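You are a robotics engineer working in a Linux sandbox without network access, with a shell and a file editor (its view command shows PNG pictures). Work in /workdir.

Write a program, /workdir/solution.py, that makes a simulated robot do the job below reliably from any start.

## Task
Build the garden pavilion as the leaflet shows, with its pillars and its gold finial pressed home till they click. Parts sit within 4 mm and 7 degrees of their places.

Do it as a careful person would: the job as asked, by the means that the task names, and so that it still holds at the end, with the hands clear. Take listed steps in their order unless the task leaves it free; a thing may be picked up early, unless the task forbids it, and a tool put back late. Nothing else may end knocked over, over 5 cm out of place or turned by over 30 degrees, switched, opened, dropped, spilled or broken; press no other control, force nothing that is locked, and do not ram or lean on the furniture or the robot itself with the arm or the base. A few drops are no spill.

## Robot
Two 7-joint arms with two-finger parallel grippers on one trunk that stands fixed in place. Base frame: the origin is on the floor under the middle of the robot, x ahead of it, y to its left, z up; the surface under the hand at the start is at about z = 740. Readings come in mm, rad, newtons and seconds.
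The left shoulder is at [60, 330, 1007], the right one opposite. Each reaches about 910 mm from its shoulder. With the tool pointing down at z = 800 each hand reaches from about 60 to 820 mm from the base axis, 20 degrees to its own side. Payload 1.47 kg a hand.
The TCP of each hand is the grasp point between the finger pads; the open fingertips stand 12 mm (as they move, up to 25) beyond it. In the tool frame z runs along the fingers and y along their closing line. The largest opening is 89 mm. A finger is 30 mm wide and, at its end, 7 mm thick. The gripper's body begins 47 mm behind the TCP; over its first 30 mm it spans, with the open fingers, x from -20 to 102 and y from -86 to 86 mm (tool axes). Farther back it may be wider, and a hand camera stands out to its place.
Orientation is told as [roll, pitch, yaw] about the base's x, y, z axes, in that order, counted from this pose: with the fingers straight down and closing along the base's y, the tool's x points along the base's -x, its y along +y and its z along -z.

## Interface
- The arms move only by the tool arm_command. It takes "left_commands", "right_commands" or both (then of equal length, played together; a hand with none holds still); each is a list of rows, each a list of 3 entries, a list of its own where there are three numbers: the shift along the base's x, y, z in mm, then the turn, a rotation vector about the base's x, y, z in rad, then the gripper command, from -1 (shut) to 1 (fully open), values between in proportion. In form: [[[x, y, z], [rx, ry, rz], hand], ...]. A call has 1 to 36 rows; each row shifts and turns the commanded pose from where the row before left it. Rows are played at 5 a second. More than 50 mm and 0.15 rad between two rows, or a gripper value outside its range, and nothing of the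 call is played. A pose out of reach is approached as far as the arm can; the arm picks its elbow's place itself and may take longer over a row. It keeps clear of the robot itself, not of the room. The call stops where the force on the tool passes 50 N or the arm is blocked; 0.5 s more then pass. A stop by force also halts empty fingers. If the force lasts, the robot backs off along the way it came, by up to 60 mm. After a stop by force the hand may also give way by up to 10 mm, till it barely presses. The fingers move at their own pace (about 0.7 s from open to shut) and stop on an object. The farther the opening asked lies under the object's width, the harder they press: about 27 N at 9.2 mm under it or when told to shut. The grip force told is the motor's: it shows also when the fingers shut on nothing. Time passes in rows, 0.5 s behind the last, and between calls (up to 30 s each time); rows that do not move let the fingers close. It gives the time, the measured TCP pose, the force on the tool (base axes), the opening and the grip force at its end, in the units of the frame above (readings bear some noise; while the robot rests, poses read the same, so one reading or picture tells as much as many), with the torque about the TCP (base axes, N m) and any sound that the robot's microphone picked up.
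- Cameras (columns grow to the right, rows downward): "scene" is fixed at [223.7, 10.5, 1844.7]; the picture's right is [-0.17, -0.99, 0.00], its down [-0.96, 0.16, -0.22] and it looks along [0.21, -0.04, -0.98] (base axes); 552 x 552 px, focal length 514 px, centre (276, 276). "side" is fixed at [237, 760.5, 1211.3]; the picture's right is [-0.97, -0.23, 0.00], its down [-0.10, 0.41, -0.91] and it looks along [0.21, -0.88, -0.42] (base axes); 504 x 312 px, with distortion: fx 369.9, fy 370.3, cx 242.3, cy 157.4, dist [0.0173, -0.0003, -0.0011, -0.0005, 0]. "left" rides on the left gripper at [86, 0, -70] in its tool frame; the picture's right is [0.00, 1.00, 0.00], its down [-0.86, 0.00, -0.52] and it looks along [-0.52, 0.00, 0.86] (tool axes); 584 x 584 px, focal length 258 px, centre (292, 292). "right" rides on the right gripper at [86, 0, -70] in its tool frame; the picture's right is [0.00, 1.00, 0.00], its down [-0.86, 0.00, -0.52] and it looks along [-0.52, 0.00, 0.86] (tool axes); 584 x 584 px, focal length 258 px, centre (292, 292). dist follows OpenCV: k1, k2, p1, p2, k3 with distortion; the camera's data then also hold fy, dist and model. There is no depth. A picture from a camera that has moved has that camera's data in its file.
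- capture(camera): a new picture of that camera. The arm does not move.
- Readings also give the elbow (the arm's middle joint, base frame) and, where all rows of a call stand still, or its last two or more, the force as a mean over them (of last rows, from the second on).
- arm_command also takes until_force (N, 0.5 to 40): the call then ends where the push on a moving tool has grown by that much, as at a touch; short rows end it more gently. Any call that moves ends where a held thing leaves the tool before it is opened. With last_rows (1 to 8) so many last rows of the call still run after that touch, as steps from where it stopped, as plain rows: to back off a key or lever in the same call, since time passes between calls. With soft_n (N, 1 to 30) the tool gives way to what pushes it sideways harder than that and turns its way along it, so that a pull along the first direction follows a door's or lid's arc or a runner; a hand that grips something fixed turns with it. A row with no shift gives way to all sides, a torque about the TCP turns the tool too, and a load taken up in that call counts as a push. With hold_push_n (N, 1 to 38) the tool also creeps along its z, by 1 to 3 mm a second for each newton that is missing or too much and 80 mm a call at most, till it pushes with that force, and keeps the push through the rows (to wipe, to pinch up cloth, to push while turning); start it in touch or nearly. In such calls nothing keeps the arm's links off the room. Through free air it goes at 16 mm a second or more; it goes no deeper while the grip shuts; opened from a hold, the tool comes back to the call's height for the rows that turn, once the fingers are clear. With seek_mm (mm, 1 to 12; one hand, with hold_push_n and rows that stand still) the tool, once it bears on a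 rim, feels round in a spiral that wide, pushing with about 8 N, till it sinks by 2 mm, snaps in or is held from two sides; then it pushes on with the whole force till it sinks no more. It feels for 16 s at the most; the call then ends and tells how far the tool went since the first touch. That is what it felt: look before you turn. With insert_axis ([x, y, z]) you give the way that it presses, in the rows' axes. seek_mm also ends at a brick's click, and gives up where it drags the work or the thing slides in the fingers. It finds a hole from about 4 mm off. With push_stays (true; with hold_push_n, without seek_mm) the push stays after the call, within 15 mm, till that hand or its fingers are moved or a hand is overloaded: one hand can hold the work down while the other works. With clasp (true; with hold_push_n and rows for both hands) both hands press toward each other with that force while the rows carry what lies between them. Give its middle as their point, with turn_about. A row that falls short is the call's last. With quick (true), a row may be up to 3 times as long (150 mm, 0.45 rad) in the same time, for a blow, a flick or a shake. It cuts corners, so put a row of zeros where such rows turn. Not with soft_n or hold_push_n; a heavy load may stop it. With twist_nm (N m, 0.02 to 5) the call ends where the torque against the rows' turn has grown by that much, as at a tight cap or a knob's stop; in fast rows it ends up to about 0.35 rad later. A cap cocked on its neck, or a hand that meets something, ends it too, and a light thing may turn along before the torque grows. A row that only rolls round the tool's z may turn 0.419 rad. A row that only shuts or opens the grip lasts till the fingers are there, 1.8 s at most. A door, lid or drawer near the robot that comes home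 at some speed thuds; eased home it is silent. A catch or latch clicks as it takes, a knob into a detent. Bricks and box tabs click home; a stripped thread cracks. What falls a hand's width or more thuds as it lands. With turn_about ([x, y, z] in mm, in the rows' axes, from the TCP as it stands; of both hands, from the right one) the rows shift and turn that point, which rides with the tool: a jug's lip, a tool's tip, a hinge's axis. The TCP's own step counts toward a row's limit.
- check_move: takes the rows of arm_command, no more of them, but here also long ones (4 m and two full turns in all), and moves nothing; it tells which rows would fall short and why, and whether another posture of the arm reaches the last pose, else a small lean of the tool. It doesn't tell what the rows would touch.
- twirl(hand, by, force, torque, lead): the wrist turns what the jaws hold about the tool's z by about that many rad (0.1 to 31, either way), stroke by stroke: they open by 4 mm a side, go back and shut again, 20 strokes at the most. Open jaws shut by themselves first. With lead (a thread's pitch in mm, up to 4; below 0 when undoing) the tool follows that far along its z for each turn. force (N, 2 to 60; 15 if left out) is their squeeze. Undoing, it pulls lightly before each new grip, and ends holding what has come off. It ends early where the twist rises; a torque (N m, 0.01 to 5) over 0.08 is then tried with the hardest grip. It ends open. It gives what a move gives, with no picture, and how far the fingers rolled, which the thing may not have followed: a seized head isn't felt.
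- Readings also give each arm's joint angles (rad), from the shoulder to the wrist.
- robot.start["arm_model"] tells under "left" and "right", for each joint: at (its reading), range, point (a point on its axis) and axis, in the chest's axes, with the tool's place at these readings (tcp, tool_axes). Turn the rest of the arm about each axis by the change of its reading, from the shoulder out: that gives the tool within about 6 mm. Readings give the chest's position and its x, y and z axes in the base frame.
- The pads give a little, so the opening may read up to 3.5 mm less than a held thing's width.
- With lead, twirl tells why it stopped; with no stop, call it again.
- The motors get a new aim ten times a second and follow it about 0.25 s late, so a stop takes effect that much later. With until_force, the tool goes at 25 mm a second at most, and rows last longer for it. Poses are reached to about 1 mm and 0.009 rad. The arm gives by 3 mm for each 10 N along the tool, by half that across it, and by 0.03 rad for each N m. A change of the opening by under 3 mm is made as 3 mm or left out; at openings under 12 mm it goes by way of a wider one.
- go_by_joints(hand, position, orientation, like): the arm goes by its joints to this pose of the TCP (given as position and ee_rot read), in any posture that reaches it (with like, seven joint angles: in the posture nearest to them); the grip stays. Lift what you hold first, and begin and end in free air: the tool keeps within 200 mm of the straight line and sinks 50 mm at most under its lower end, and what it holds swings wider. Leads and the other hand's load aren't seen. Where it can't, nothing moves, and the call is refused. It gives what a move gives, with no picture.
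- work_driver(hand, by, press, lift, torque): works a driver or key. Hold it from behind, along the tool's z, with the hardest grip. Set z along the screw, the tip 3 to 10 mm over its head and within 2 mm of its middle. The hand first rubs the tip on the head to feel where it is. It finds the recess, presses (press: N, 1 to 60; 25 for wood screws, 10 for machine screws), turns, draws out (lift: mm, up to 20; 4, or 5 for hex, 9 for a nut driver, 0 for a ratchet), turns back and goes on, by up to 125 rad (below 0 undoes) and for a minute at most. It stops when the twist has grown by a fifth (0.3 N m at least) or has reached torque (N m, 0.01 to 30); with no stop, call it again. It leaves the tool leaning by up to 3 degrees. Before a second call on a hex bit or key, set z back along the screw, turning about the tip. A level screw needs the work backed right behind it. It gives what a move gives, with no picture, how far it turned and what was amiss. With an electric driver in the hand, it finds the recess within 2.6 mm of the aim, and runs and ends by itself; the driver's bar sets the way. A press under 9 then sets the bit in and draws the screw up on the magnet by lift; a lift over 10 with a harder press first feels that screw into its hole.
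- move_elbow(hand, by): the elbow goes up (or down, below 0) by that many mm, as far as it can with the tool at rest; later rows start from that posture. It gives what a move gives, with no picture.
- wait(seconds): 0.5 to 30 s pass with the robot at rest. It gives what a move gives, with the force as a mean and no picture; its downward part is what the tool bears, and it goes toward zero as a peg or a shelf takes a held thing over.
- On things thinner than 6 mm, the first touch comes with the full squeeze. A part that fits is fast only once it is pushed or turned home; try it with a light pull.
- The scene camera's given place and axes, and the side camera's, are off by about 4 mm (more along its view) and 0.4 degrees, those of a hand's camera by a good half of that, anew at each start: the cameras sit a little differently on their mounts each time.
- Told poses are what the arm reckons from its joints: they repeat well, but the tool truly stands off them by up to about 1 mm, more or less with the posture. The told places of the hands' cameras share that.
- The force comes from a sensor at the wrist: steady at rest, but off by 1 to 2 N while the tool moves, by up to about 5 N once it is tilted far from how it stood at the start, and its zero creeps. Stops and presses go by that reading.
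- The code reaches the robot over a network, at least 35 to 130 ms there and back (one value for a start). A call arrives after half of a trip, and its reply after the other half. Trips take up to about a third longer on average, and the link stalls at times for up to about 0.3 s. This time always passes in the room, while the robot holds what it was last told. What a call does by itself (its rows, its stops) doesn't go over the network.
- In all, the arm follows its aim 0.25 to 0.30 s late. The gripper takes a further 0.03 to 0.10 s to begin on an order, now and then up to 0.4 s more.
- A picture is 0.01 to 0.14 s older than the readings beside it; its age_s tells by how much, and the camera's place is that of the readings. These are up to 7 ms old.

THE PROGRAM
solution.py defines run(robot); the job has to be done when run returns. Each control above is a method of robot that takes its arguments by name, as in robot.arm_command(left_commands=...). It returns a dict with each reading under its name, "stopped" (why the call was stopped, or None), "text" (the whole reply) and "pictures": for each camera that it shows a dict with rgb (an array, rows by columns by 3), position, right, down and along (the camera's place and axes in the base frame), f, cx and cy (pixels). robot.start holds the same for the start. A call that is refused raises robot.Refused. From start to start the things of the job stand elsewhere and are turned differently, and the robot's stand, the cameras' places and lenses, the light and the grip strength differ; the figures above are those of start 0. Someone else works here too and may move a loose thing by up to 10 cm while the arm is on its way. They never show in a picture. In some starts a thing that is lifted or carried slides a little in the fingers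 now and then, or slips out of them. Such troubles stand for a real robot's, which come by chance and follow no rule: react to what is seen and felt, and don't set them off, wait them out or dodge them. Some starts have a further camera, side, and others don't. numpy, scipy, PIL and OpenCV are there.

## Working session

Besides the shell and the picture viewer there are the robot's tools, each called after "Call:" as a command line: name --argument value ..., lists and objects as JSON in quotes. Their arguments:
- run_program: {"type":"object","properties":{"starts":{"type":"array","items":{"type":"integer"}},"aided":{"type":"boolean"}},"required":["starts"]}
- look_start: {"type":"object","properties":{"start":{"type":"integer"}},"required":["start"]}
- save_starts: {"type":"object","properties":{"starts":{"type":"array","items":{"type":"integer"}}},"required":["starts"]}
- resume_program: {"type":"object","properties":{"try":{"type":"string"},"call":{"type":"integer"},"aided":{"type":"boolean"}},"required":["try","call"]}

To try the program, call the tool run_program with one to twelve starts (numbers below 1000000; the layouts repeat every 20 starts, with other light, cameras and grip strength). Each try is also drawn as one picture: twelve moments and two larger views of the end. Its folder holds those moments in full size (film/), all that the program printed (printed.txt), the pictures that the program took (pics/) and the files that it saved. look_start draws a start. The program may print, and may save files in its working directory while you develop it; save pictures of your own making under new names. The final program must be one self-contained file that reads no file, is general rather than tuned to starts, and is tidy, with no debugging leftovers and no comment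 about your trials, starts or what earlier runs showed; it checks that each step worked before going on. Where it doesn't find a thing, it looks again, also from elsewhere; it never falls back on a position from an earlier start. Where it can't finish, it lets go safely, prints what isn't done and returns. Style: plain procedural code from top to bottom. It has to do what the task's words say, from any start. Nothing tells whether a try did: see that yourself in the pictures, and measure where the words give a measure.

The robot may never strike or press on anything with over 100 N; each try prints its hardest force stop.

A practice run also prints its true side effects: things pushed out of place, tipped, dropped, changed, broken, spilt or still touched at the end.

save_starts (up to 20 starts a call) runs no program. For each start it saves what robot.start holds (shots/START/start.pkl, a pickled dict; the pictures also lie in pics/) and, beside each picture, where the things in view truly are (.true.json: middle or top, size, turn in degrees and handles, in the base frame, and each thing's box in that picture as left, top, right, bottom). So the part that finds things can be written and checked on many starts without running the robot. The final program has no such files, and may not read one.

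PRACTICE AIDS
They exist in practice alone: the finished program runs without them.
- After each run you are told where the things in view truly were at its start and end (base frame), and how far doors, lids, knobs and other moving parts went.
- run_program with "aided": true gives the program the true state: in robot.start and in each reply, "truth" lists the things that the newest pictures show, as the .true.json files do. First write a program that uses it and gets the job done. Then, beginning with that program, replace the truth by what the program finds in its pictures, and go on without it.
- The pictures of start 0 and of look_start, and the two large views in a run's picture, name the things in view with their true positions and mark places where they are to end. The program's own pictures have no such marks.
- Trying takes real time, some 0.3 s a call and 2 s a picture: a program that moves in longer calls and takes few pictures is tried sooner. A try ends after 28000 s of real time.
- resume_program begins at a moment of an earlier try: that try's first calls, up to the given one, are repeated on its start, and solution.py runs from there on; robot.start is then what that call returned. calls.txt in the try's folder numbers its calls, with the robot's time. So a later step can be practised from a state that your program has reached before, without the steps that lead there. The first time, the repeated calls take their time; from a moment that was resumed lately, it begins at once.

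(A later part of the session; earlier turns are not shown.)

Call:
run_program --starts '[10,11,12,13]'

```text
start 10: the program ran to its end; ended at 2243 s after 1496 calls; force stops 0; side effects: none; picture: runs/022_start10/film.png
truly, at the start (base frame, mm): stone terrace middle [369.0, -116.0, 755.0], turned -176.0 degrees; tiny round table middle [291.0, 43.0, 760.0], turned -89.0 degrees; gold capital middle [295.0, 270.0, 752.0], turned -104.0 degrees; gold capital middle [290.0, 201.0, 752.0], turned -89.0 degrees; gold capital middle [290.0, 149.0, 752.0], turned -89.0 degrees; gold capital middle [291.0, 97.0, 752.0], turned -89.0 degrees; lattice railing middle [407.0, 263.0, 763.0], turned 1.0 degrees; lattice railing middle [408.0, 225.0, 763.0], turned 1.0 degrees; lattice railing middle [408.0, 187.0, 763.0], turned 1.0 degrees; blue beam middle [408.0, 149.0, 751.0], turned 1.0 degrees; blue beam middle [409.0, 73.0, 751.0], turned 1.0 degrees; green beam middle [409.0, 111.0, 751.0], turned 1.0 degrees; green beam middle [409.0, 35.0, 751.0], turned 1.0 degrees; large roof middle [462.0, -460.0, 778.0], turned -88.0 degrees; window storey middle [310.0, -488.0, 761.0], turned -88.0 degrees; small roof middle [316.0, -345.0, 776.0], turned -88.0 degrees
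truly, at the end (base frame, mm): stone terrace middle [369.0, -116.0, 755.0], turned -176.0 degrees; tiny round table middle [370.0, -128.0, 778.0], turned -114.0 degrees; gold capital middle [323.0, -181.0, 855.0], turned -140.0 degrees; gold capital middle [317.0, -81.0, 855.0], turned -140.0 degrees; gold capital middle [422.0, -175.0, 855.0], turned -153.0 degrees; gold capital middle [417.0, -74.0, 855.0], turned -123.0 degrees; lattice railing middle [419.0, -126.0, 781.0], turned -86.0 degrees; lattice railing middle [319.0, -130.0, 781.0], turned -87.0 degrees; lattice railing middle [372.0, -178.0, 781.0], turned 4.0 degrees; blue beam middle [320.0, -131.0, 866.0], turned -86.0 degrees; blue beam middle [420.0, -124.0, 866.0], turned 94.0 degrees; green beam middle [373.0, -177.0, 877.0], turned 4.0 degrees; green beam middle [366.0, -77.0, 877.0], turned 4.0 degrees; large roof middle [371.0, -127.0, 896.0], turned -86.0 degrees; window storey middle [371.0, -126.0, 928.0], turned -86.0 degrees; small roof middle [370.0, -126.0, 964.0], turned -86.0 degrees
Setback: the table slipped out of the fingers
Setback: the pillar slipped out of the fingers
Setback: the pillar slipped out of the fingers
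Setback: the pillar slipped out of the fingers
Setback: the railing slipped out of the fingers
Setback: the right hand did not arrive
Setback: the right hand did not arrive
Setback: the railing slipped out of the fingers
Setback: the railing slipped out of the fingers
Setback: the capital slipped out of the fingers
Setback: the capital slipped out of the fingers
Setback: the blue beam slipped out of the fingers
Setback: the window storey slipped out of the fingers
Setback: the small roof slipped out of the fingers
Setback: the finial slipped out of the fingers
The pavilion is built.

start 11: the program ran to its end; ended at 2438 s after 1686 calls; force stops 0; side effects: none; picture: runs/022_start11/film.png
truly, at the start (base frame, mm): stone terrace middle [474.0, -36.0, 755.0], turned 178.0 degrees; tiny round table middle [376.0, 156.0, 760.0], turned -91.0 degrees; gold capital middle [380.0, 366.0, 752.0], turned -91.0 degrees; gold capital middle [379.0, 314.0, 752.0], turned -91.0 degrees; gold capital middle [378.0, 262.0, 752.0], turned -91.0 degrees; gold capital middle [377.0, 210.0, 752.0], turned -91.0 degrees; lattice railing middle [498.0, 373.0, 763.0], turned -1.0 degrees; lattice railing middle [498.0, 335.0, 763.0], turned -1.0 degrees; lattice railing middle [497.0, 297.0, 763.0], turned -1.0 degrees; blue beam middle [496.0, 259.0, 751.0], turned -1.0 degrees; blue beam middle [495.0, 183.0, 751.0], turned -1.0 degrees; green beam middle [495.0, 221.0, 751.0], turned -1.0 degrees; green beam middle [494.0, 145.0, 751.0], turned -1.0 degrees; large roof middle [566.0, -357.0, 778.0], turned -86.0 degrees; window storey middle [406.0, -414.0, 761.0], turned -71.0 degrees; small roof middle [416.0, -247.0, 776.0], turned -86.0 degrees
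truly, at the end (base frame, mm): stone terrace middle [474.0, -36.0, 755.0], turned 178.0 degrees; tiny round table middle [474.0, -48.0, 778.0], turned -100.0 degrees; gold capital middle [425.0, 3.0, 855.0], turned -122.0 degrees; gold capital middle [526.0, 0.0, 855.0], turned -164.0 degrees; gold capital middle [422.0, -97.0, 855.0], turned -77.0 degrees; gold capital middle [523.0, -100.0, 855.0], turned -118.0 degrees; lattice railing middle [524.0, -51.0, 781.0], turned -92.0 degrees; lattice railing middle [424.0, -47.0, 781.0], turned -92.0 degrees; lattice railing middle [473.0, -99.0, 781.0], turned -2.0 degrees; blue beam middle [424.0, -47.0, 866.0], turned -92.0 degrees; blue beam middle [525.0, -50.0, 866.0], turned -92.0 degrees; green beam middle [473.0, -98.0, 877.0], turned -2.0 degrees; green beam middle [476.0, 1.0, 877.0], turned -2.0 degrees; large roof middle [475.0, -48.0, 896.0], turned -91.0 degrees; window storey middle [475.0, -47.0, 928.0], turned -91.0 degrees; small roof middle [475.0, -47.0, 964.0], turned -92.0 degrees
Setback: the table slipped out of the fingers
Setback: the pillar slipped out of the fingers
Setback: the fingers met something on their way to the pillar
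Setback: the pillar slipped out of the fingers
Setback: the railing slipped out of the fingers
Setback: the railing does not sit in its place
Setback: the railing slipped out of the fingers
Setback: the railing slipped out of the fingers
Setback: the fingers met something on their way to the railing
Setback: the fingers met something on their way to the railing
Setback: the capital slipped out of the fingers
Setback: the capital slipped out of the fingers
Setback: the large roof slipped out of the fingers
Setback: the window storey slipped out of the fingers
Setback: the small roof slipped out of the fingers
Setback: the finial slipped out of the fingers
The pavilion is built.

start 12: the program ran to its end; ended at 5380 s after 3445 calls; force stops 0; side effects: pavilion roof small is still touched; picture: runs/022_start12/film.png
truly, at the start (base frame, mm): stone terrace middle [345.0, -91.0, 755.0], turned -93.0 degrees; tiny round table middle [297.0, 50.0, 760.0], turned -90.0 degrees; gold capital middle [311.0, 356.0, 746.0], turned 104.0 degrees; gold capital middle [297.0, 208.0, 752.0], turned -90.0 degrees; gold capital middle [297.0, 156.0, 752.0], turned -90.0 degrees; gold capital middle [297.0, 104.0, 752.0], turned -90.0 degrees; lattice railing middle [415.0, 269.0, 763.0], turned 0.0 degrees; lattice railing middle [415.0, 231.0, 763.0], turned 0.0 degrees; lattice railing middle [415.0, 193.0, 763.0], turned 0.0 degrees; blue beam middle [415.0, 155.0, 751.0], turned 0.0 degrees; blue beam middle [415.0, 79.0, 751.0], turned 0.0 degrees; green beam middle [415.0, 117.0, 751.0], turned 0.0 degrees; green beam middle [415.0, 41.0, 751.0], turned 0.0 degrees; large roof middle [460.0, -439.0, 778.0], turned -86.0 degrees; window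 storey middle [319.0, -464.0, 761.0], turned 167.0 degrees; small roof middle [310.0, -330.0, 776.0], turned -86.0 degrees
truly, at the end (base frame, mm): stone terrace middle [325.0, -111.0, 755.0], turned -94.0 degrees; tiny round table middle [337.0, -111.0, 778.0], turned -85.0 degrees; gold capital middle [284.0, -158.0, 855.0], turned 163.0 degrees; gold capital middle [383.0, -166.0, 855.0], turned -123.0 degrees; gold capital middle [390.0, -66.0, 855.0], turned -124.0 degrees; gold capital middle [291.0, -59.0, 855.0], turned -118.0 degrees; lattice railing middle [387.0, -115.0, 781.0], turned -94.0 degrees; lattice railing middle [341.0, -62.0, 781.0], turned 176.0 degrees; lattice railing middle [334.0, -161.0, 781.0], turned 176.0 degrees; blue beam middle [341.0, -62.0, 866.0], turned -4.0 degrees; blue beam middle [333.0, -162.0, 866.0], turned -4.0 degrees; green beam middle [387.0, -115.0, 877.0], turned -94.0 degrees; green beam middle [288.0, -108.0, 877.0], turned -94.0 degrees; large roof middle [338.0, -112.0, 896.0], turned -94.0 degrees; window storey middle [338.0, -111.0, 928.0], turned 176.0 degrees; small roof middle [180.0, -95.0, 738.0], turned -32.0 degrees
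Setback: the table slipped out of the fingers
Setback: the pillar slipped out of the fingers
Setback: the railing slipped out of the fingers
Setback: the railing slipped out of the fingers
Setback: the railing slipped out of the fingers
Setback: the capital slipped out of the fingers
Setback: the capital slipped out of the fingers
Setback: the pavilion is not where it was
Setback: the window storey slipped out of the fingers
Setback: the small roof slipped out of the fingers
Setback: the small roof slipped out of the fingers
Setback: the right hand did not arrive
Setback: no small roof is to be seen
Setback: no small roof is to be seen
Setback: no small roof is to be seen
Setback: no small roof is to be seen
Setback: no small roof is to be seen
Setback: no small roof is to be seen
Setback: no small roof is to be seen
Setback: no small roof is to be seen
Setback: no small roof is to be seen
Setback: no small roof is to be seen
Setback: no small roof is to be seen
Setback: no small roof is to be seen
Setback: no small roof is to be seen
Setback: no small roof is to be seen
Setback: no small roof is to be seen
Setback: no small roof is to be seen
Setback: no small roof is to be seen
Not done: 1 x small roof not built in; 1 x finial not built in

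start 13: the program ran to its end; ended at 2065 s after 1402 calls; force stops 0; side effects: none; picture: runs/022_start13/film.png
truly, at the start (base frame, mm): stone terrace middle [403.0, -162.0, 755.0], turned -71.0 degrees; tiny round table middle [294.0, 0.0, 760.0], turned -91.0 degrees; gold capital middle [394.0, 307.0, 746.0], turned 132.0 degrees; gold capital middle [295.0, 158.0, 752.0], turned -91.0 degrees; gold capital middle [294.0, 106.0, 752.0], turned -91.0 degrees; gold capital middle [294.0, 54.0, 752.0], turned -91.0 degrees; lattice railing middle [414.0, 218.0, 763.0], turned -1.0 degrees; lattice railing middle [413.0, 180.0, 763.0], turned -1.0 degrees; lattice railing middle [413.0, 142.0, 763.0], turned -1.0 degrees; blue beam middle [412.0, 104.0, 751.0], turned -1.0 degrees; blue beam middle [412.0, 28.0, 751.0], turned -1.0 degrees; green beam middle [412.0, 66.0, 751.0], turned -1.0 degrees; green beam middle [411.0, -10.0, 751.0], turned -1.0 degrees; large roof middle [471.0, -501.0, 778.0], turned -84.0 degrees; window storey middle [322.0, -539.0, 761.0], turned -84.0 degrees; small roof middle [317.0, -397.0, 776.0], turned -84.0 degrees
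truly, at the end (base frame, mm): stone terrace middle [403.0, -162.0, 755.0], turned -71.0 degrees; tiny round table middle [414.0, -159.0, 778.0], turned -7.0 degrees; gold capital middle [383.0, -222.0, 855.0], turned 70.0 degrees; gold capital middle [351.0, -127.0, 855.0], turned -139.0 degrees; gold capital middle [445.0, -95.0, 855.0], turned -139.0 degrees; gold capital middle [478.0, -189.0, 855.0], turned -152.0 degrees; lattice railing middle [462.0, -143.0, 781.0], turned -71.0 degrees; lattice railing middle [431.0, -206.0, 781.0], turned 19.0 degrees; lattice railing middle [398.0, -111.0, 781.0], turned -161.0 degrees; blue beam middle [398.0, -111.0, 866.0], turned 19.0 degrees; blue beam middle [431.0, -205.0, 866.0], turned 19.0 degrees; green beam middle [462.0, -142.0, 877.0], turned 109.0 degrees; green beam middle [367.0, -174.0, 877.0], turned 109.0 degrees; large roof middle [415.0, -158.0, 896.0], turned -71.0 degrees; window storey middle [415.0, -158.0, 928.0], turned 18.0 degrees; small roof middle [414.0, -158.0, 964.0], turned -72.0 degrees
Setback: the table slipped out of the fingers
Setback: the pillar slipped out of the fingers
Setback: the railing slipped out of the fingers
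Setback: the railing slipped out of the fingers
Setback: the railing slipped out of the fingers
Setback: the capital slipped out of the fingers
Setback: the green beam slipped out of the fingers
Setback: the window storey slipped out of the fingers
Setback: the small roof slipped out of the fingers
Setback: the finial slipped out of the fingers
The pavilion is built.
```

```bash
cd /workdir && ls && ./odd 22 | head -150
```

```text
build.py
dev
lg
odd
pics
runs
shots
show.py
sm
solution.py
src
src_v17
start0
tr.py
-- 10
[63] table left 0.081  | [74] NOTE dropping 29 [289. 45. 790.] | [77] TROUBLE the table slipped out of the fingers | [90] search table [288.52 44.69 854.02] | [98] found table 0.915 [293.19 44.86 745.01] 1 NOTE | 
[151] pillar right 0.052  | [164] NOTE dropping 0 [531. 62. 773.] | [167] TROUBLE the pillar slipped out of the fingers | [176] search pillar [530.96 61.44 877.18] | [185] found pillar 0.814 [526.49 57.91 763.11] 27 NOTE | 
[275] pillar left 0.665  | [292] NOTE dropping 2 [527. 183. 774.] | [295] TROUBLE the pillar slipped out of the fingers | [309] search pillar [526.72 182.18 877.83] | [322] found pillar 0.844 [527.34 181.21 757.3] 0 NOTE | 
[370] pillar left 0.64  | [386] NOTE dropping 42 [529. 240. 815.] | [389] TROUBLE the pillar slipped out of the fingers | [402] search pillar [529.16 241.03 918.73] | [414] found pillar 0.803 [524.73 241.02 762.6] 20 NOTE | 
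[462] railing right 1.507  | [473] TROUBLE the railing slipped out of the fingers | [474] TROUBLE the right hand did not arrive | [475] TROUBLE the right hand did not arrive | [485] search railing [408.52 187.36 780.35] | [497] found railing 0.858 [407.95 188.78 744.09] 1 NOTE | 
[557] railing right 1.523  | [569] NOTE dropping 19 [409. 224. 781.] | [572] TROUBLE the railing slipped out of the fingers | [582] search railing [409.17 223.91 848.96] | [594] found railing 0.713 [407.95 258.94 752.12] 87 NOTE | [594] search railing [369.51 162.26 739.45] | [602] search railing [369.51 -417.74 739.45] | [613] 
[642] set up railing left 30.316 0.0 0.0 83 10 [475.36 337.93 744.6] [-26. -0. 60. 0.] | [660] [0.91 0.33 -0.34 0.28 15.72 0.53] SLID | [662] NOTE set down -4.695 | [664] search railing [475.33 338.06 756.95] | [674] found railing 0.906 [474.11 342.47 738.66] 0 NOTE | 
[733] railing left 1.776  | [748] NOTE dropping 7 [408. 263. 768.] | [751] TROUBLE the railing slipped out of the fingers | [763] search railing [407.9 263.2 835.69] | [775] found railing 0.718 [408.88 265.08 744.16] 0 NOTE | [775] search railing [369.44 162.36 739.72] | 
[838] capital right 0.174  | [850] NOTE dropping 23 [292. 200. 784.] | [853] TROUBLE the capital slipped out of the fingers | [863] search capital [291.76 199.61 840.33] | [876] found capital 0.941 [292.18 202.39 744.76] 0 NOTE | 
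[876] capital left 0.138  | [879] REFUSED it found no way there; nothing moved | h-0.1 | 
[918] capital right 0.156  | [930] NOTE dropping 50 [292. 97. 811.] | [933] TROUBLE the capital slipped out of the fingers | [942] search capital [291.75 96.25 867.28] | [951] found capital 0.956 [292.15 97.62 745.47] 0 NOTE | 
[1076] blue beam right 0.858  | [1089] NOTE dropping 30 [407. 148. 792.] | [1092] TROUBLE the blue beam slipped out of the fingers | [1101] search blue beam [407.12 148.43 847.47] | [1114] found blue beam 0.963 [408.53 149.84 744.31] 0 NOTE | 
[1244] window storey right 0.348  | [1257] NOTE dropping 18 [312. -488. 780.] | [1260] TROUBLE the window storey slipped out of the fingers | [1270] search window storey [311.79 -487.17 845.13] | [1279] found window storey 0.882 [311.69 -487.31 745.46] 0 NOTE | 
[1318] small roof right 0.082  | [1331] NOTE dropping 37 [319. -344. 799.] | [1334] TROUBLE the small roof slipped out of the fingers | [1344] search small roof [318.81 -344.86 879.13] | [1353] found small roof 0.949 [322.61 -303.22 745.82] 0 NOTE | 
[1386] finial right 0.91  | [1399] NOTE dropping 5 [508. -328. 768.] | [1402] TROUBLE the finial slipped out of the fingers | [1412] search finial [508.08 -328.03 834.25] | [1421] found finial 0.837 [509.21 -326.83 745.89] 0 NOTE | 
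-- 11
[62] table left 0.085  | [74] NOTE dropping 32 [378. 155. 792.] | [77] TROUBLE the table slipped out of the fingers | [86] search table [378.08 155.95 855.93] | [95] found table 0.804 [379.55 156.5 745.17] 1 NOTE | 
[168] pillar left 0.079  | [181] NOTE dropping 30 [612. 165. 801.] | [184] TROUBLE the pillar slipped out of the fingers | [193] search pillar [613.18 165.96 905.42] | [202] search pillar [474.36 241.95 738.34] | [210] found pillar 0.72 [643.76 164.39 757.9] 97 NOTE | [210] search pillar [474.36 -338.05 738.34] | [221] search pi
[305] pillar right 38.284 [-33. -29. 60. -0.] | [317] NOTE bump -0.022 [-0.7 0. 1.9] [-0.19 -0.15 -0.07] [-0.68 -0.55 -0.49] 32.071 | [318] TROUBLE the fingers met something on their way to the pillar | [330] search pillar [613.18 165.96 905.42] | 
[352] set up pillar left 10.855 90.0 90.0 15 10 [604.54 -14.41 750.86] [-0. 1. 7. 0.] | [371] NOTE set down -4.911 | [373] search pillar [611.01 38.7 745.75] | [381] found pillar 0.77 [600.76 -13.39 746.1] 90 NOTE | 
[470] pillar left 0.085  | [484] NOTE dropping 20 [619. 343. 793.] | [487] TROUBLE the pillar slipped out of the fingers | [497] search pillar [617.37 344.18 896.3] | [507] found pillar 0.714 [617.95 347.08 757.65] 0 NOTE | [507] search pillar [474.37 241.76 738.38] | 
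[565] railing left 1.255  | [577] NOTE dropping 10 [499. 333. 771.] | [580] TROUBLE the railing slipped out of the fingers | [590] search railing [498.73 332.74 837.87] | [600] found railing 0.808 [491.78 333.84 744.9] 1 NOTE | 
[600] railing left 1.222  | h17.5 | h5.0 | [0. 0.2]h0.3 | [644] TROUBLE the railing does not sit in its place | 
[652] railing left 1.262  | [664] NOTE dropping 1 [497. 295. 761.] | [667] TROUBLE the railing slipped out of the fingers | [676] search railing [496.9 295.68 828.47] | [685] found railing 0.688 [431.49 -17.42 766.27] 5 NOTE | [685] found railing 0.626 [497.55 296.43 778.03] 25 NOTE | [685] search railing [474.47 241.92 737.97] 
[797] railing left 1.257  | [810] NOTE dropping 43 [497. 370. 803.] | [813] TROUBLE the railing slipped out of the fingers | [823] search railing [497.56 369.58 869.9] | [833] found railing 0.816 [500.8 392.03 753.13] 111 NOTE | 
[841] set up railing left 17.047 0.0 0.0 83 10 [571.95 333.53 743.52] [-9. -0. 60. 0.] | [851] NOTE bump 0.772 [-0.7 0. 3.5] [0. 0.22 0.01] [-1. 0.03 -0.02] 8.105 | [852] TROUBLE the fingers met something on their way to the railing | 
[872] set up railing left 30.45 0.0 0.0 83 3 [562.14 327.07 743.52] [-9. -1. 60. 0.] | [880] NOTE bump 0.446 [-0.2 -0.1 3.2] [-0.03 0.14 0.01] [-1. 0.03 -0.] 5.733 | [881] TROUBLE the fingers met something on their way to the railing | 
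[901] set up railing left 30.943 0.0 0.0 83 10 [432.4 330.2 743.52] [61. 0. -8. 0.] | [920] [-0.27 0.56 1.08 0.1 -3.48 -0.18] SLID | [922] NOTE set down 1.341 | [924] search railing [432.87 331.01 761.94] | [933] search railing [474.32 241.43 738.37] | [941] found railing 0.607 [471.98 -9.69 839.46] 67 NOTE | [941] found railing
[1005] capital left 0.21  | [1017] NOTE dropping 15 [381. 259. 776.] | [1020] TROUBLE the capital slipped out of the fingers | [1029] search capital [380.57 259.39 831.9] | [1038] found capital 0.92 [381.06 258.68 745.91] 2 NOTE | 
[1072] capital left 0.202  | [1085] NOTE dropping 34 [380. 310. 797.] | [1088] TROUBLE the capital slipped out of the fingers | [1097] search capital [380.77 310.93 851.81] | [1106] found capital 0.956 [382.75 312.64 745.83] 0 NOTE | 
[1319] large roof right 0.75  | [1335] NOTE dropping 29 [563. -355. 789.] | [1338] TROUBLE the large roof slipped out of the fingers | [1348] search large roof [563.68 -354.74 871.53] | [1357] found large roof 0.908 [567.37 -349.61 745.34] 0 NOTE | 
[1391] window storey right 0.363  | [1404] NOTE dropping 29 [405. -418. 790.] | [1407] TROUBLE the window storey slipped out of the fingers | [1417] search window storey [404.15 -416.7 855.63] | [1427] found window storey 0.694 [399.33 -403.47 745.79] 0 NOTE | [1427] search window storey [472.77 241.54 738.67] | [1439] search wi
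[1491] small roof right 0.093  | [1504] NOTE dropping 37 [415. -247. 799.] | [1507] TROUBLE the small roof slipped out of the fingers | [1516] search small roof [415.91 -247.37 878.96] | [1525] found small roof 0.927 [416.41 -246.73 745.7] 0 NOTE | 
[1562] finial right 0.952  | [1575] NOTE dropping 14 [534. -238. 776.] | [1578] TROUBLE the finial slipped out of the fingers | [1588] search finial [534.59 -237.79 841.93] | [1597] found finial 0.873 [537.59 -246.48 752.03] 83 NOTE | 
[1605] set up finial right 15.548 0.0 22.5 19 10 [497.77 -280.6 747.26] [-1. 7. 60. 0.] | [1626] NOTE set down 1.48 | [1628] search finial [498.19 -274.63 763.12] | [1638] found finial 0.848 [497.61 -282. 745.38] 1 NOTE | 
-- 12
[62] table left 0.09  | [73] NOTE dropping 13 [295. 52. 776.] | [76] TROUBLE the table slipped out of the fingers | [85] search table [295.02 52.09 840.25] | [93] found table 0.899 [296.27 52.26 746.71] 1 NOTE | 
[196] pillar left 0.059  | [210] NOTE dropping 29 [538. 244. 803.] | [213] TROUBLE the pillar slipped out of the fingers | [223] search pillar [537.37 244.62 907.48] | [233] found pillar 0.796 [531.41 247. 764.78] 25 NOTE | 
[312] railing left 1.262  | [325] NOTE dropping 10 [416. 271. 773.] | [328] TROUBLE the railing slipped out of the fingers | [337] search railing [415.47 271.1 840.9] | [346] found railing 0.82 [425.29 269.52 746.95] 1 NOTE | 
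[389] railing left 1.273  | [401] NOTE dropping 45 [414. 233. 809.] | [404] TROUBLE the railing slipped out of the fingers | [413] search railing [413.93 232.98 875.91] | [422] found railing 0.614 [314.41 -59.62 764.39] 4 NOTE | [422] found railing 0.906 [417.82 238.02 754.91] 89 NOTE | 
[430] set up railing left 32.906 0.0 0.0 83 10 [381.63 321.68 746.42] [61. 0. -30. 0.] | [456] NOTE set down -5.396 | [458] search railing [382.36 322.42 758.06] | [467] found railing 0.875 [382.37 322.41 740.72] 0 NOTE | 
[505] railing left 1.285  | [517] NOTE dropping 23 [416. 192. 786.] | [520] TROUBLE the railing slipped out of the fingers | [529] search railing [415.55 192.95 853.57] | [538] found railing 0.88 [418.13 191.34 755.06] 90 NOTE | 
[546] set up railing left 29.403 0.0 0.0 83 10 [331.13 231.34 746.42] [-30. 0. 60. 0.] | [567] NOTE set down -0.068 | [569] search railing [331.71 231.5 763.35] | [579] found railing 0.653 [361.37 0.67 817.07] 116 NOTE | [579] found railing 0.702 [358.18 4.46 853.24] 19 NOTE | [579] found railing 0.904 [332.23 231.48 746.9] 0 NO
[620] capital left 0.15  | [624] REFUSED it found no way there; nothing moved | [634] NOTE dropping 13 [313. 356. 770.] | [637] TROUBLE the capital slipped out of the fingers | [647] search capital [312.77 356.1 826.41] | [657] found capital 0.859 [361.7 356.06 752.88] 175 NOTE | 
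[665] set up capital left 21.473 90.0 112.5 21 10 [476.38 204.98 761.28] [-2. -0. 60. 0.] | [684] NOTE set down 0.261 | [686] search capital [480.1 209.14 759.25] | [696] found capital 0.851 [476.75 199.27 756.54] 89 NOTE | 
[704] set up capital left 18.095 0.0 22.5 21 10 [306.43 47.57 749.97] [-6. 3. 60. 0.] | [723] NOTE set down 0.232 | [725] search capital [308.89 47.41 755.81] | [735] found capital 0.662 [316.4 -170.01 867.35] 88 NOTE | [735] found capital 0.961 [310.03 47.13 746.54] 0 NOTE | 
[774] capital left 0.154  | [786] NOTE dropping 24 [295. 106. 787.] | [789] TROUBLE the capital slipped out of the fingers | [799] search capital [295.6 105.54 842.93] | [808] found capital 0.852 [290.55 115.92 756.28] 90 NOTE | 
[816] set up capital right 20.679 0.0 22.5 21 10 [490.44 216.41 749.97] [-8. 3. 60. 0.] | [842] NOTE set down 24.075 | [844] NOTE set down 17.075 | [846] NOTE set down 10.275 | [848] NOTE set down 4.875 | [850] NOTE set down -0.325 | [852] search capital [490.03 219.28 755.21] | [868] found capital 0.961 [488.19 219.32 746.77] 3
[868] capital left 0.454 [-3. -0. 0. 0.] | [882] TROUBLE the pavilion is not where it was | [887] NOTE set down 0.395 | [899] NOTE inspect 0.288 [1.1 4.96 -0.03] [-0.01 -0.01 0.05] | 
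[950] capital left 0.166  | [953] REFUSED it found no way there; nothing moved | h0.9 | 
[984] capital left 0.15  | [987] REFUSED it found no way there; nothing moved | h0.4 | 
[1154] window storey right 0.352  | [1167] NOTE dropping 19 [319. -467. 781.] | [1170] TROUBLE the window storey slipped out of the fingers | [1180] search window storey [318.37 -465.49 846.43] | [1189] found window storey 0.812 [311.84 -464.66 746.28] 0 NOTE | 
[1189] window storey right 0.344  | [1192] REFUSED it found no way there; nothing moved | h-0.8 | 
[1224] small roof right 0.124  | [1237] NOTE dropping 24 [309. -333. 787.] | [1240] TROUBLE the small roof slipped out of the fingers | [1250] search small roof [309.76 -331.98 867.29] | [1259] found small roof 0.951 [312.24 -361.12 746.65] 0 NOTE | 
[1259] small roof right 0.148  | [1273] TROUBLE the small roof slipped out of the fingers | [1274] TROUBLE the right hand did not arrive | [1282] search small roof [260.83 -105.77 1058.65] | [1290] search small roof [337.48 177.1 740.26] | [1302] search small roof [337.48 -402.9 740.26] | [1313] search small roof [337.48 -112.9 
-- 13
[61] table left 0.076  | [72] NOTE dropping 16 [294. 2. 778.] | [75] TROUBLE the table slipped out of the fingers | [88] search table [293.01 2.32 841.82] | [97] found table 0.867 [288.3 1.28 753.73] 66 NOTE | 
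[105] set up table left 16.431 0.0 15.0 34 10 [293.47 -71.1 748.06] [-6. 5. 45. 0.] | [129] NOTE set down -6.687 | [131] search table [294.5 -74.57 754.81] | [141] found table 0.88 [292.45 -70.73 740.03] 0 NOTE | 
[285] pillar left 1.274  | [302] NOTE dropping 44 [529. 195. 818.] | [305] TROUBLE the pillar slipped out of the fingers | [317] search pillar [530.48 194.76 921.97] | [330] found pillar 0.817 [559.91 182.75 758.52] 98 NOTE | 
[338] set up pillar left 11.335 90.0 90.0 15 10 [486.72 137.67 752.93] [-0. 1. 7. 0.] | [354] NOTE set down 0.668 | [356] search pillar [492.5 191.02 753.56] | [364] found pillar 0.772 [486.55 138.82 753.53] 90 NOTE | 
[420] railing left 1.762  | [434] NOTE dropping 39 [414. 219. 801.] | [437] TROUBLE the railing slipped out of the fingers | [448] search railing [414.15 218.61 867.58] | [460] found railing 0.829 [410.43 204.37 754.28] 91 NOTE | 
[468] set up railing left 31.33 0.0 0.0 83 10 [312.58 197.14 745.59] [-31. -0. 60. 0.] | [489] NOTE set down -0.689 | [491] search railing [312.69 196.37 762.06] | [501] found railing 0.858 [312.88 196.03 745.06] 0 NOTE | 
[554] railing right 1.264  | [566] NOTE dropping 24 [414. 141. 786.] | [569] TROUBLE the railing slipped out of the fingers | [579] search railing [413.86 141.8 853.08] | [592] found railing 0.723 [448.37 -152.14 823.36] 129 NOTE | [592] found railing 0.856 [407.26 157.05 753.94] 90 NOTE | 
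[600] set up railing left 32.576 0.0 0.0 83 10 [319.34 305.1 745.59] [-30. 0. 60. 0.] | [626] NOTE set down -6.394 | [628] search railing [319.73 305.43 756.34] | [638] found railing 0.923 [320.07 305.61 739.64] 0 NOTE | 
[638] railing left 1.477  | [640] REFUSED it found no way there; nothing moved | h17.0 | h5.3 | [0. -0.2]h0.0 | 
[698] railing right 1.256  | [710] NOTE dropping 46 [413. 181. 808.] | [713] TROUBLE the railing slipped out of the fingers | [723] search railing [412.7 182.5 875.2] | [735] found railing 0.861 [411.37 181.32 745.38] 0 NOTE | 
[791] capital right 0.132  | [804] NOTE dropping 41 [295. 55. 804.] | [807] TROUBLE the capital slipped out of the fingers | [816] search capital [294.86 54.05 859.54] | [825] found capital 0.967 [307.37 57.82 745.95] 1 NOTE | 
[1023] green beam right 0.674  | [1036] NOTE dropping 9 [411. -8. 770.] | [1039] TROUBLE the green beam slipped out of the fingers | [1049] search green beam [410.57 -8.24 826.28] | [1057] found green beam 0.966 [411.11 -7.94 745.79] 0 NOTE | 
[1170] window storey right 0.35  | [1183] NOTE dropping 40 [325. -537. 802.] | [1186] TROUBLE the window storey slipped out of the fingers | [1196] search window storey [325.14 -537.13 866.4] | [1206] found window storey 0.852 [324.72 -536.48 745.75] 0 NOTE | 
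[1242] small roof right 0.074  | [1255] NOTE dropping 11 [320. -398. 773.] | [1258] TROUBLE the small roof slipped out of the fingers | [1268] search small roof [318.16 -397.56 853.13] | [1277] found small roof 0.932 [323.83 -390.6 746.01] 0 NOTE | 
[1317] finial right 0.925  | [1330] NOTE dropping 5 [511. -349. 767.] | [1333] TROUBLE the finial slipped out of the fingers | [1343] search finial [510.52 -349.44 833.1] | [1352] found finial 0.882 [510.71 -349.83 746.36] 0 NOTE | 
```

```bash
cd /workdir && wc -l src/*.py && cat src/00_head.py src/10_geometry.py src/20_kit.py
```

```text
   27 src/00_head.py
  179 src/10_geometry.py
  117 src/20_kit.py
  326 src/30_vision.py
  220 src/40_motion.py
  198 src/50_survey.py
  133 src/60_plan.py
  321 src/70_handle.py
  109 src/80_main.py
 1630 total
"""Builds the garden pavilion in the order of its leaflet.

The hand cameras are calibrated on the terrace. Parts are found by their colour and measured by
fitting their edges. Each part is looked at again before it is gripped and once it is in the
fingers, lowered into its place by feel, and checked there. Lengths are in mm, angles in rad.
"""
from itertools import product
from types import SimpleNamespace as Record

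import cv2
import numpy as np
from numpy.linalg import inv, norm
from scipy import ndimage
from scipy.optimize import least_squares
from scipy.spatial.transform import Rotation

PI = np.pi
DEG = PI / 180
UP = np.array([0.0, 0.0, 1.0])

job = Record()  # the robot, its hands, the parts found so far and the height of the bench


class Trouble(Exception):
    """A step did not work."""


# ---------------------------------------------------------------- geometry


def frame(p=(0, 0, 0), turn=(0, 0, 0)):
    """A 4 x 4 pose from a position and a rotation vector."""
    T = np.eye(4)
    T[:3, :3] = cv2.Rodrigues(np.array(turn, float))[0]
    T[:3, 3] = p
    return T


def yawed(angle, p=(0, 0, 0)):
    return frame(p, (0, 0, angle))


def apply(T, points):
    return np.asarray(points, float) @ T[:3, :3].T + T[:3, 3]


def placed(T, p):
    U = T.copy()
    U[:3, 3] = p
    return U


def shifted(T, by):
    return placed(T, T[:3, 3] + by)


def raised(T, by):
    return shifted(T, (0, 0, by))


def turn_between(A, B):
    """The rotation vector, in base axes, that takes pose A's axes to pose B's."""
    return Rotation.from_matrix(B[:3, :3] @ A[:3, :3].T).as_rotvec()


def heading(v):
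    return np.arctan2(v[1], v[0])


def bearing(angle):
    return np.array([np.cos(angle), np.sin(angle), 0.0])


def lean(T):
    """The angle between a pose's z axis and the vertical."""
    return np.arccos(np.clip(T[2, 2], -1, 1))


def levelled(T, about=(0, 0, 0)):
    """The pose set upright about one of its points."""
    return yawed(heading(T[:3, 0]), apply(T, about)) @ frame(np.negative(about))


def ramp(x, zero, one):
    return np.clip((x - zero) / (one - zero), 0, 1)


def wrap(angle, period=2 * PI):
    return (angle + period / 2) % period - period / 2


def box(x, y, z):
    """A box from its (low, high) ranges; a single number stands for a range about zero."""
    ends = np.array([(-r, r) if np.isscalar(r) else r for r in (x, y, z)], float)
    return dict(form="box", mid=ends.mean(1), half=np.abs(ends[:, 1] - ends[:, 0]) / 2)


def rod(radius, z, x=0, y=0, foot=None):
    """An upright cylinder; with another radius at its foot, a cone."""
    return dict(box((x - radius, x + radius), (y - radius, y + radius), z), form="rod", foot=foot or radius)


def ring(radius, z, x=0, y=0):
    """A level circle on a surface, such as the mouth of a hole."""
    return dict(rod(radius, (z, z), x, y), form="ring")


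def walls(inner, outer, z):
    """The four boxes of a square tube."""
    spans = [(inner, outer), (-outer, -inner)]
    return [box(outer, span, z) for span in spans] + [box(span, outer, z) for span in spans]


def cord(radius, points):
    """A thin round rib through the points."""
    return dict(form="cord", radius=radius, points=np.asarray(points, float))


def outline(shape, eye):
    """Points and tangents along the edges of a shape as seen from the eye."""
    if shape["form"] == "cord":
        along = np.gradient(shape["points"], axis=0)
        across = np.cross(along, eye - shape["points"])
        across *= shape["radius"] / norm(across, axis=1)[:, None]
        return np.vstack([shape["points"] + across, shape["points"] - across]), np.vstack([along, along])
    mid, half = shape["mid"], shape["half"]
    points, tangents, lines = [], [], []
    if shape["form"] == "box":
        for axis, a, b in product(range(3), (-1, 1), (-1, 1)):
            lines.append([mid + np.roll([end, a, b], axis) * half for end in (-1, 1)])
    else:
        ends = [(mid + half[2] * UP, half[0]), (mid - half[2] * UP, shape["foot"])]
        a = np.linspace(0, 2 * PI, int(20 + 2.5 * half[0]), endpoint=False)
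        for centre, radius in ends[:2 if half[2] else 1]:
            points.append(centre + radius * np.c_[np.cos(a), np.sin(a), 0 * a])
            tangents.append(np.c_[-np.sin(a), np.cos(a), 0 * a])
        if half[2]:
            to_eye = eye - ends[0][0]
            grazing = (half[0] + (half[0] - shape["foot"]) * to_eye[2] / (2 * half[2])) / (norm(to_eye[:2]) + 1e-9)
            for side in (-1, 1) if abs(grazing) < 0.9 else ():
                out = bearing(heading(to_eye) + side * np.arccos(grazing))
                lines.append([centre + radius * out for centre, radius in ends])
    for start, end in lines:
        n = int(min(norm(end - start) * max(0.35, 110 / norm(eye - (start + end) / 2)), 24))
        points.append(start + np.outer((np.arange(n) + 0.5) / max(n, 1), end - start))
        tangents.append(np.tile(end - start, (n, 1)))
    return np.vstack(points), np.vstack(tangents)


def solid(shapes):
    """The boxes and cylinders that fill the shapes; a cone becomes a pile of discs."""
    solids = []
    for shape in shapes:
        if shape["form"] == "rod" and abs(shape["foot"] - shape["half"][0]) > 0.01:
            z = shape["mid"][2] + np.linspace(-1, 1, 5) * shape["half"][2]
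            r = np.linspace(shape["foot"], shape["half"][0], 5)
            solids += [rod(min(r[i:i + 2]), z[i:i + 2]) for i in range(4)]
        elif shape["form"] in ("box", "rod"):
            solids.append(shape)
    return solids


def hidden_by(shapes, points, eye, grow):
    """Which points lie in or behind the shapes, each grown by so many mm."""
    hidden = np.zeros(len(points), bool)
    points = points.T.copy()
    rays = eye[:, None] - points
    rays[np.abs(rays) < 1e-9] = 1e-9
    for shape in shapes:
        rel, half = points - shape["mid"][:, None], shape["half"][:, None] + grow
        a, b = (-half - rel) / rays, (half - rel) / rays
        enter, leave = np.minimum(a, b), np.maximum(a, b)
        if shape["form"] == "rod":
            flat = (rays[:2] ** 2).sum(0)
            nearest = -(rel[:2] * rays[:2]).sum(0) / flat
            chord = nearest ** 2 - ((rel[:2] ** 2).sum(0) - half[0] ** 2) / flat
            chord = np.sign(chord) * np.sqrt(np.abs(chord))
            enter[:2], leave[:2] = nearest - chord, nearest + chord
        hidden |= np.maximum(enter.max(0), 0) < np.minimum(leave.min(0), 1)
    return hidden


def gap_to(shapes, points):
    """How far each point lies outside the shapes; below zero inside."""
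    best, points = np.full(len(points), np.inf), points.T.copy()
    for shape in shapes:
        rel = np.abs(points - shape["mid"][:, None])
        out = rel - shape["half"][:, None]
        if shape["form"] == "rod":
            out = np.array([norm(rel[:2], axis=0) - shape["half"][0], out[2]])
        best = np.minimum(best, norm(np.maximum(out, 0), axis=0) + np.minimum(out.max(0), 0))
    return best


def skin(shapes, step):
    """Points spread over the surfaces of the shapes."""
    points = []
    for shape in shapes:
        grid = np.stack(np.meshgrid(*[np.linspace(-1, 1, int(2 * h / step) + 2) for h in shape["half"]]), -1)
        grid = grid[np.abs(grid).max(-1) == 1]
        if shape["form"] == "rod":
            grid[:, :2] *= (np.abs(grid[:, :2]).max(1) / (norm(grid[:, :2], axis=1) + 1e-9))[:, None]
        points.append(shape["mid"] + grid * shape["half"])
    return np.vstack(points)


# ---------------------------------------------------------------- the kit and the gripper

TRAY = 6  # height of a tray's floor
DECK = 24  # height of the terrace's floor
BAY = 50  # pillars and grooves stand this far from the terrace's middle; its steps face its -x
SIDES = (1, -1)
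CORNERS = list(product(SIDES, SIDES))


def grip(width, height, depth, span=0, turn=(0, 0, 0)):
    """A way to hold a part. The fingers close on this width at this height, along its y unless they are turned.

    Their tips reach so deep beyond that point, and the point may move by the span along the part's x.
    """
    return Record(width=width, height=height, depth=depth, span=span, turn=turn)


def kind(colour, edges, folds, grips=(), gates=(), bulk=(), paint=None, rests=(), slack=0, flips=False):
    """Describes a kind of part, upright in its own frame.

    edges are the shapes that show in a picture, bulk is what else it fills, and paint lists the
    shapes that bear its colour. It looks the same folds times in a turn (0: round), and also upside
    down if it flips. It is built in with the first of the grips; the others serve to set it up again.
    gates are the heights above its place at which it has to thread in, each with the play along and
    across the fingers. rests are the turns about its x, in degrees, that lay it down in other ways;
    let go within the slack of a rest, it settles there.
    """
    solids = solid(edges) + list(bulk)
    points = skin(solids, 5)
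    painted = solid(paint or edges)
    inside = skin([dict(s, half=np.maximum(s["half"] - 1.5, 0.1)) for s in painted], 3)
    around = skin([dict(s, half=s["half"] + 5) for s in solids], 4)
    around = around[(gap_to(solids, around) > 4) & (gap_to(painted, around) < 10)]
    pick = np.random.default_rng(0).permutation
    return Record(colour=colour, edges=edges, solids=solids, points=points, inside=pick(inside)[:100],
                  around=pick(around)[:1000], middle=(points.min(0) + points.max(0)) / 2,
                  radius=norm(np.ptp(points, axis=0)) / 2, folds=folds, flips=flips, grips=grips, gates=gates,
                  rests=np.array([0, *rests]) * DEG, slack=slack * DEG)


def ridges(inner, outer, heights):
    """The four gold ribs that run down a roof's diagonals."""
    u = np.linspace(0, 1, 14)
    r = inner + (outer - inner) * u
    z = np.polyval(np.polyfit(np.linspace(0, 1, 4), heights, 3), u)
    return [cord(1.1, np.c_[a * r, b * r, z]) for a, b in CORNERS]


def beam(colour, gate):
    return kind(colour, [box(67.7, 6.92, (-0.2, 11))] + [ring(3.4, z, s * BAY) for s in SIDES for z in (0, 11)],
                folds=2, flips=True, gates=[(gate, 0.8, 0.8)], rests=[90], slack=45,
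                grips=[grip(14, 7, 4.7, 8), grip(14, 7, 4.7, 62), grip(11, 5.4, -1.8, 35, (PI / 2, 0, 0))])


LARGE_SLOPES = [box(82, 82, (19, 23)), box(62, 62, (23, 28)), box(48, 48, (28, 34)), box(37, 37, (34, 41)),
                box(27, 27, (41, 49.5))]
SMALL_SLOPES = [box(56, 56, (9, 14)), box(40, 40, (14, 19)), box(29, 29, (19, 24)), box(20, 20, (24, 30)),
                box(12, 12, (30, 38))]
KIT = {
    "terrace": kind("grey", [box(73.9, 73.9, (7.4, DECK)), box(81.85, 81.85, (0, 7.4)), rod(2.5, (DECK, 31))]
                    + [ring(4.8, DECK, a * BAY, b * BAY) for a, b in CORNERS]
                    + [box(29.8, (a * BAY + b * 3, a * BAY + b * 5.75), (DECK, 29.8)) for a, b in CORNERS]
                    + [box((BAY + s * 3, BAY + s * 5.75), 29.8, (DECK, 29.8)) for s in SIDES],
                    folds=1, bulk=[box((-106, -74), 30, (0, 8)), box((-96, -74), 30, (8, 16)),
                                   box((-86, -74), 30, (16, 22))],
                    paint=walls(70, 82, (0, 3)) + [box((-106, -82), 30, (0, 3))]),
    "table": kind("grey", [rod(16.8, (18.9, 27.8)), rod(7, (0, 18.9), foot=8.85)], folds=0,
                  grips=[grip(34, 22, 14)], gates=[(7, 0.7, 0.7)], rests=[67.5, 90, 180], slack=15),
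    "pillar": kind("red", [rod(7.42, (0, 85.2)), rod(2.7, (85.2, 115.5)), rod(1.8, (115.5, 118.4), foot=2.7),
                           rod(4.1, (-11.8, 0))], folds=0, grips=[grip(15, 74, 14), grip(15, 45, 5), grip(15, 15, 5)],
                   gates=[(12, 0.6, 0.6)], paint=[rod(7.4, (0, 85))], rests=[90]),
    "railing": kind("red", [box(41.4, 2.45, (0.3, 33.9))], folds=2, flips=True,
                    grips=[grip(5, 28, 11, 8), grip(83, 26, 8, turn=(0, 0, PI / 2)), grip(34, 17, 1.2, 25, (PI / 2, 0, 0))],
                    gates=[(85, 0.9, 9), (6, 9, 0.4)], rests=[90],
                    paint=[box(41.4, 2.3, (29.5, 34)), box(41.4, 2.3, (0, 4.5))]
                    + [box((s * 37, s * 41.4), 2.3, (0, 34)) for s in SIDES]),
    "capital": kind("gold", [rod(11, (3, 12)), rod(8.5, (0, 3)), ring(3.05, 12), ring(3.05, 0)], folds=0,
                    grips=[grip(21, 9, 6.5)], gates=[(33, 0.7, 0.7)], rests=[90, 180], slack=22.5),
    "blue beam": beam("blue", 21),
    "green beam": beam("green", 10),
    "large roof": kind("teal", [box(19.75, 19.75, (50.4, 64.7))] + ridges(29, 79, (47.9, 36.9, 30.1, 33.5)), folds=4,
                       grips=[grip(40, 59, 7)], gates=[(19, 0.7, 0.7)], paint=walls(72, 81, (23, 27)),
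                       bulk=LARGE_SLOPES + [box(42.3, 42.3, (0, 19))]),
    "window storey": kind("red", walls(20.7, 25, (0, 30)), folds=4, flips=True,
                          grips=[grip(50, 18, 13)], gates=[(15, 0.7, 0.7)], rests=[90], slack=30),
    "small roof": kind("teal", [rod(9, (41, 53)), rod(2.3, (53, 60))] + ridges(13, 53, (37.8, 27, 20, 20)), folds=4,
                       grips=[grip(18, 49, 6.5)], gates=[(9, 0.7, 0.7)], paint=walls(47, 55, (13, 17)),
                       bulk=SMALL_SLOPES + [box(20, 20, (0, 9))]),
    "finial": kind("gold", [rod(9.45, (0, 11.8), foot=9), rod(4.4, (11.8, 17.5), foot=9.45),
                            rod(0.8, (21.8, 31), foot=6.4)], folds=0, grips=[grip(19, 9, 6.5)], gates=[(7, 0.6, 0.6)],
                   bulk=[rod(4.4, (17.5, 21.8))], rests=[90], slack=22.5),
}
SHOULDERS = {"pillar": (8.5, 85), "finial": (14.5, 14)}  # parts that click: the opening and height to press them at

WIDEST = 88.9
DOWN = frame(turn=(0, PI, 0))  # the tool's axes at zero roll, pitch and yaw
MOUNT = frame((85.8, 0, -70.2), (0, -0.5439, 0)) @ yawed(PI / 2)  # the camera's nominal pose on the tool
PALM = [box(23, 54, (-80, -47)), box(32, 54, (-120, -80)), box(38, 50, (-150, -120)), rod(48, (-290, -150)),
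        box((-60, -30), 18, (-122, -83)), box((30, 55), 7, (-128, -98)), box((55, 75), 7, (-112, -85))]
CAMERA_BODY = box((69, 104), 15, (-103, -66))


def fingertip(opening):
    """How far beyond the TCP the fingers end; they swing on an arc."""
    return np.sqrt(54.7 ** 2 - (35 - (WIDEST - opening) / 2) ** 2) - 30


def fingers(opening):
    tip, half = fingertip(opening), opening / 2
    return [shape for s in SIDES for shape in (
        box(16, (s * half, s * (half + 7)), (tip - 42, tip - 2.5)),
        box(13.5, (s * half, s * (half + 7)), (tip - 3, tip)),
        box(9, (s * half, s * (half + 12)), (tip - 42, tip - 7.5)),
        box(14, (s * (half + 2), s * (half + 22)), (tip - 60, tip - 42)),
        box(13, (s * (half / 2 + 6), s * (half + 48)), (-85, tip - 58)))]
```

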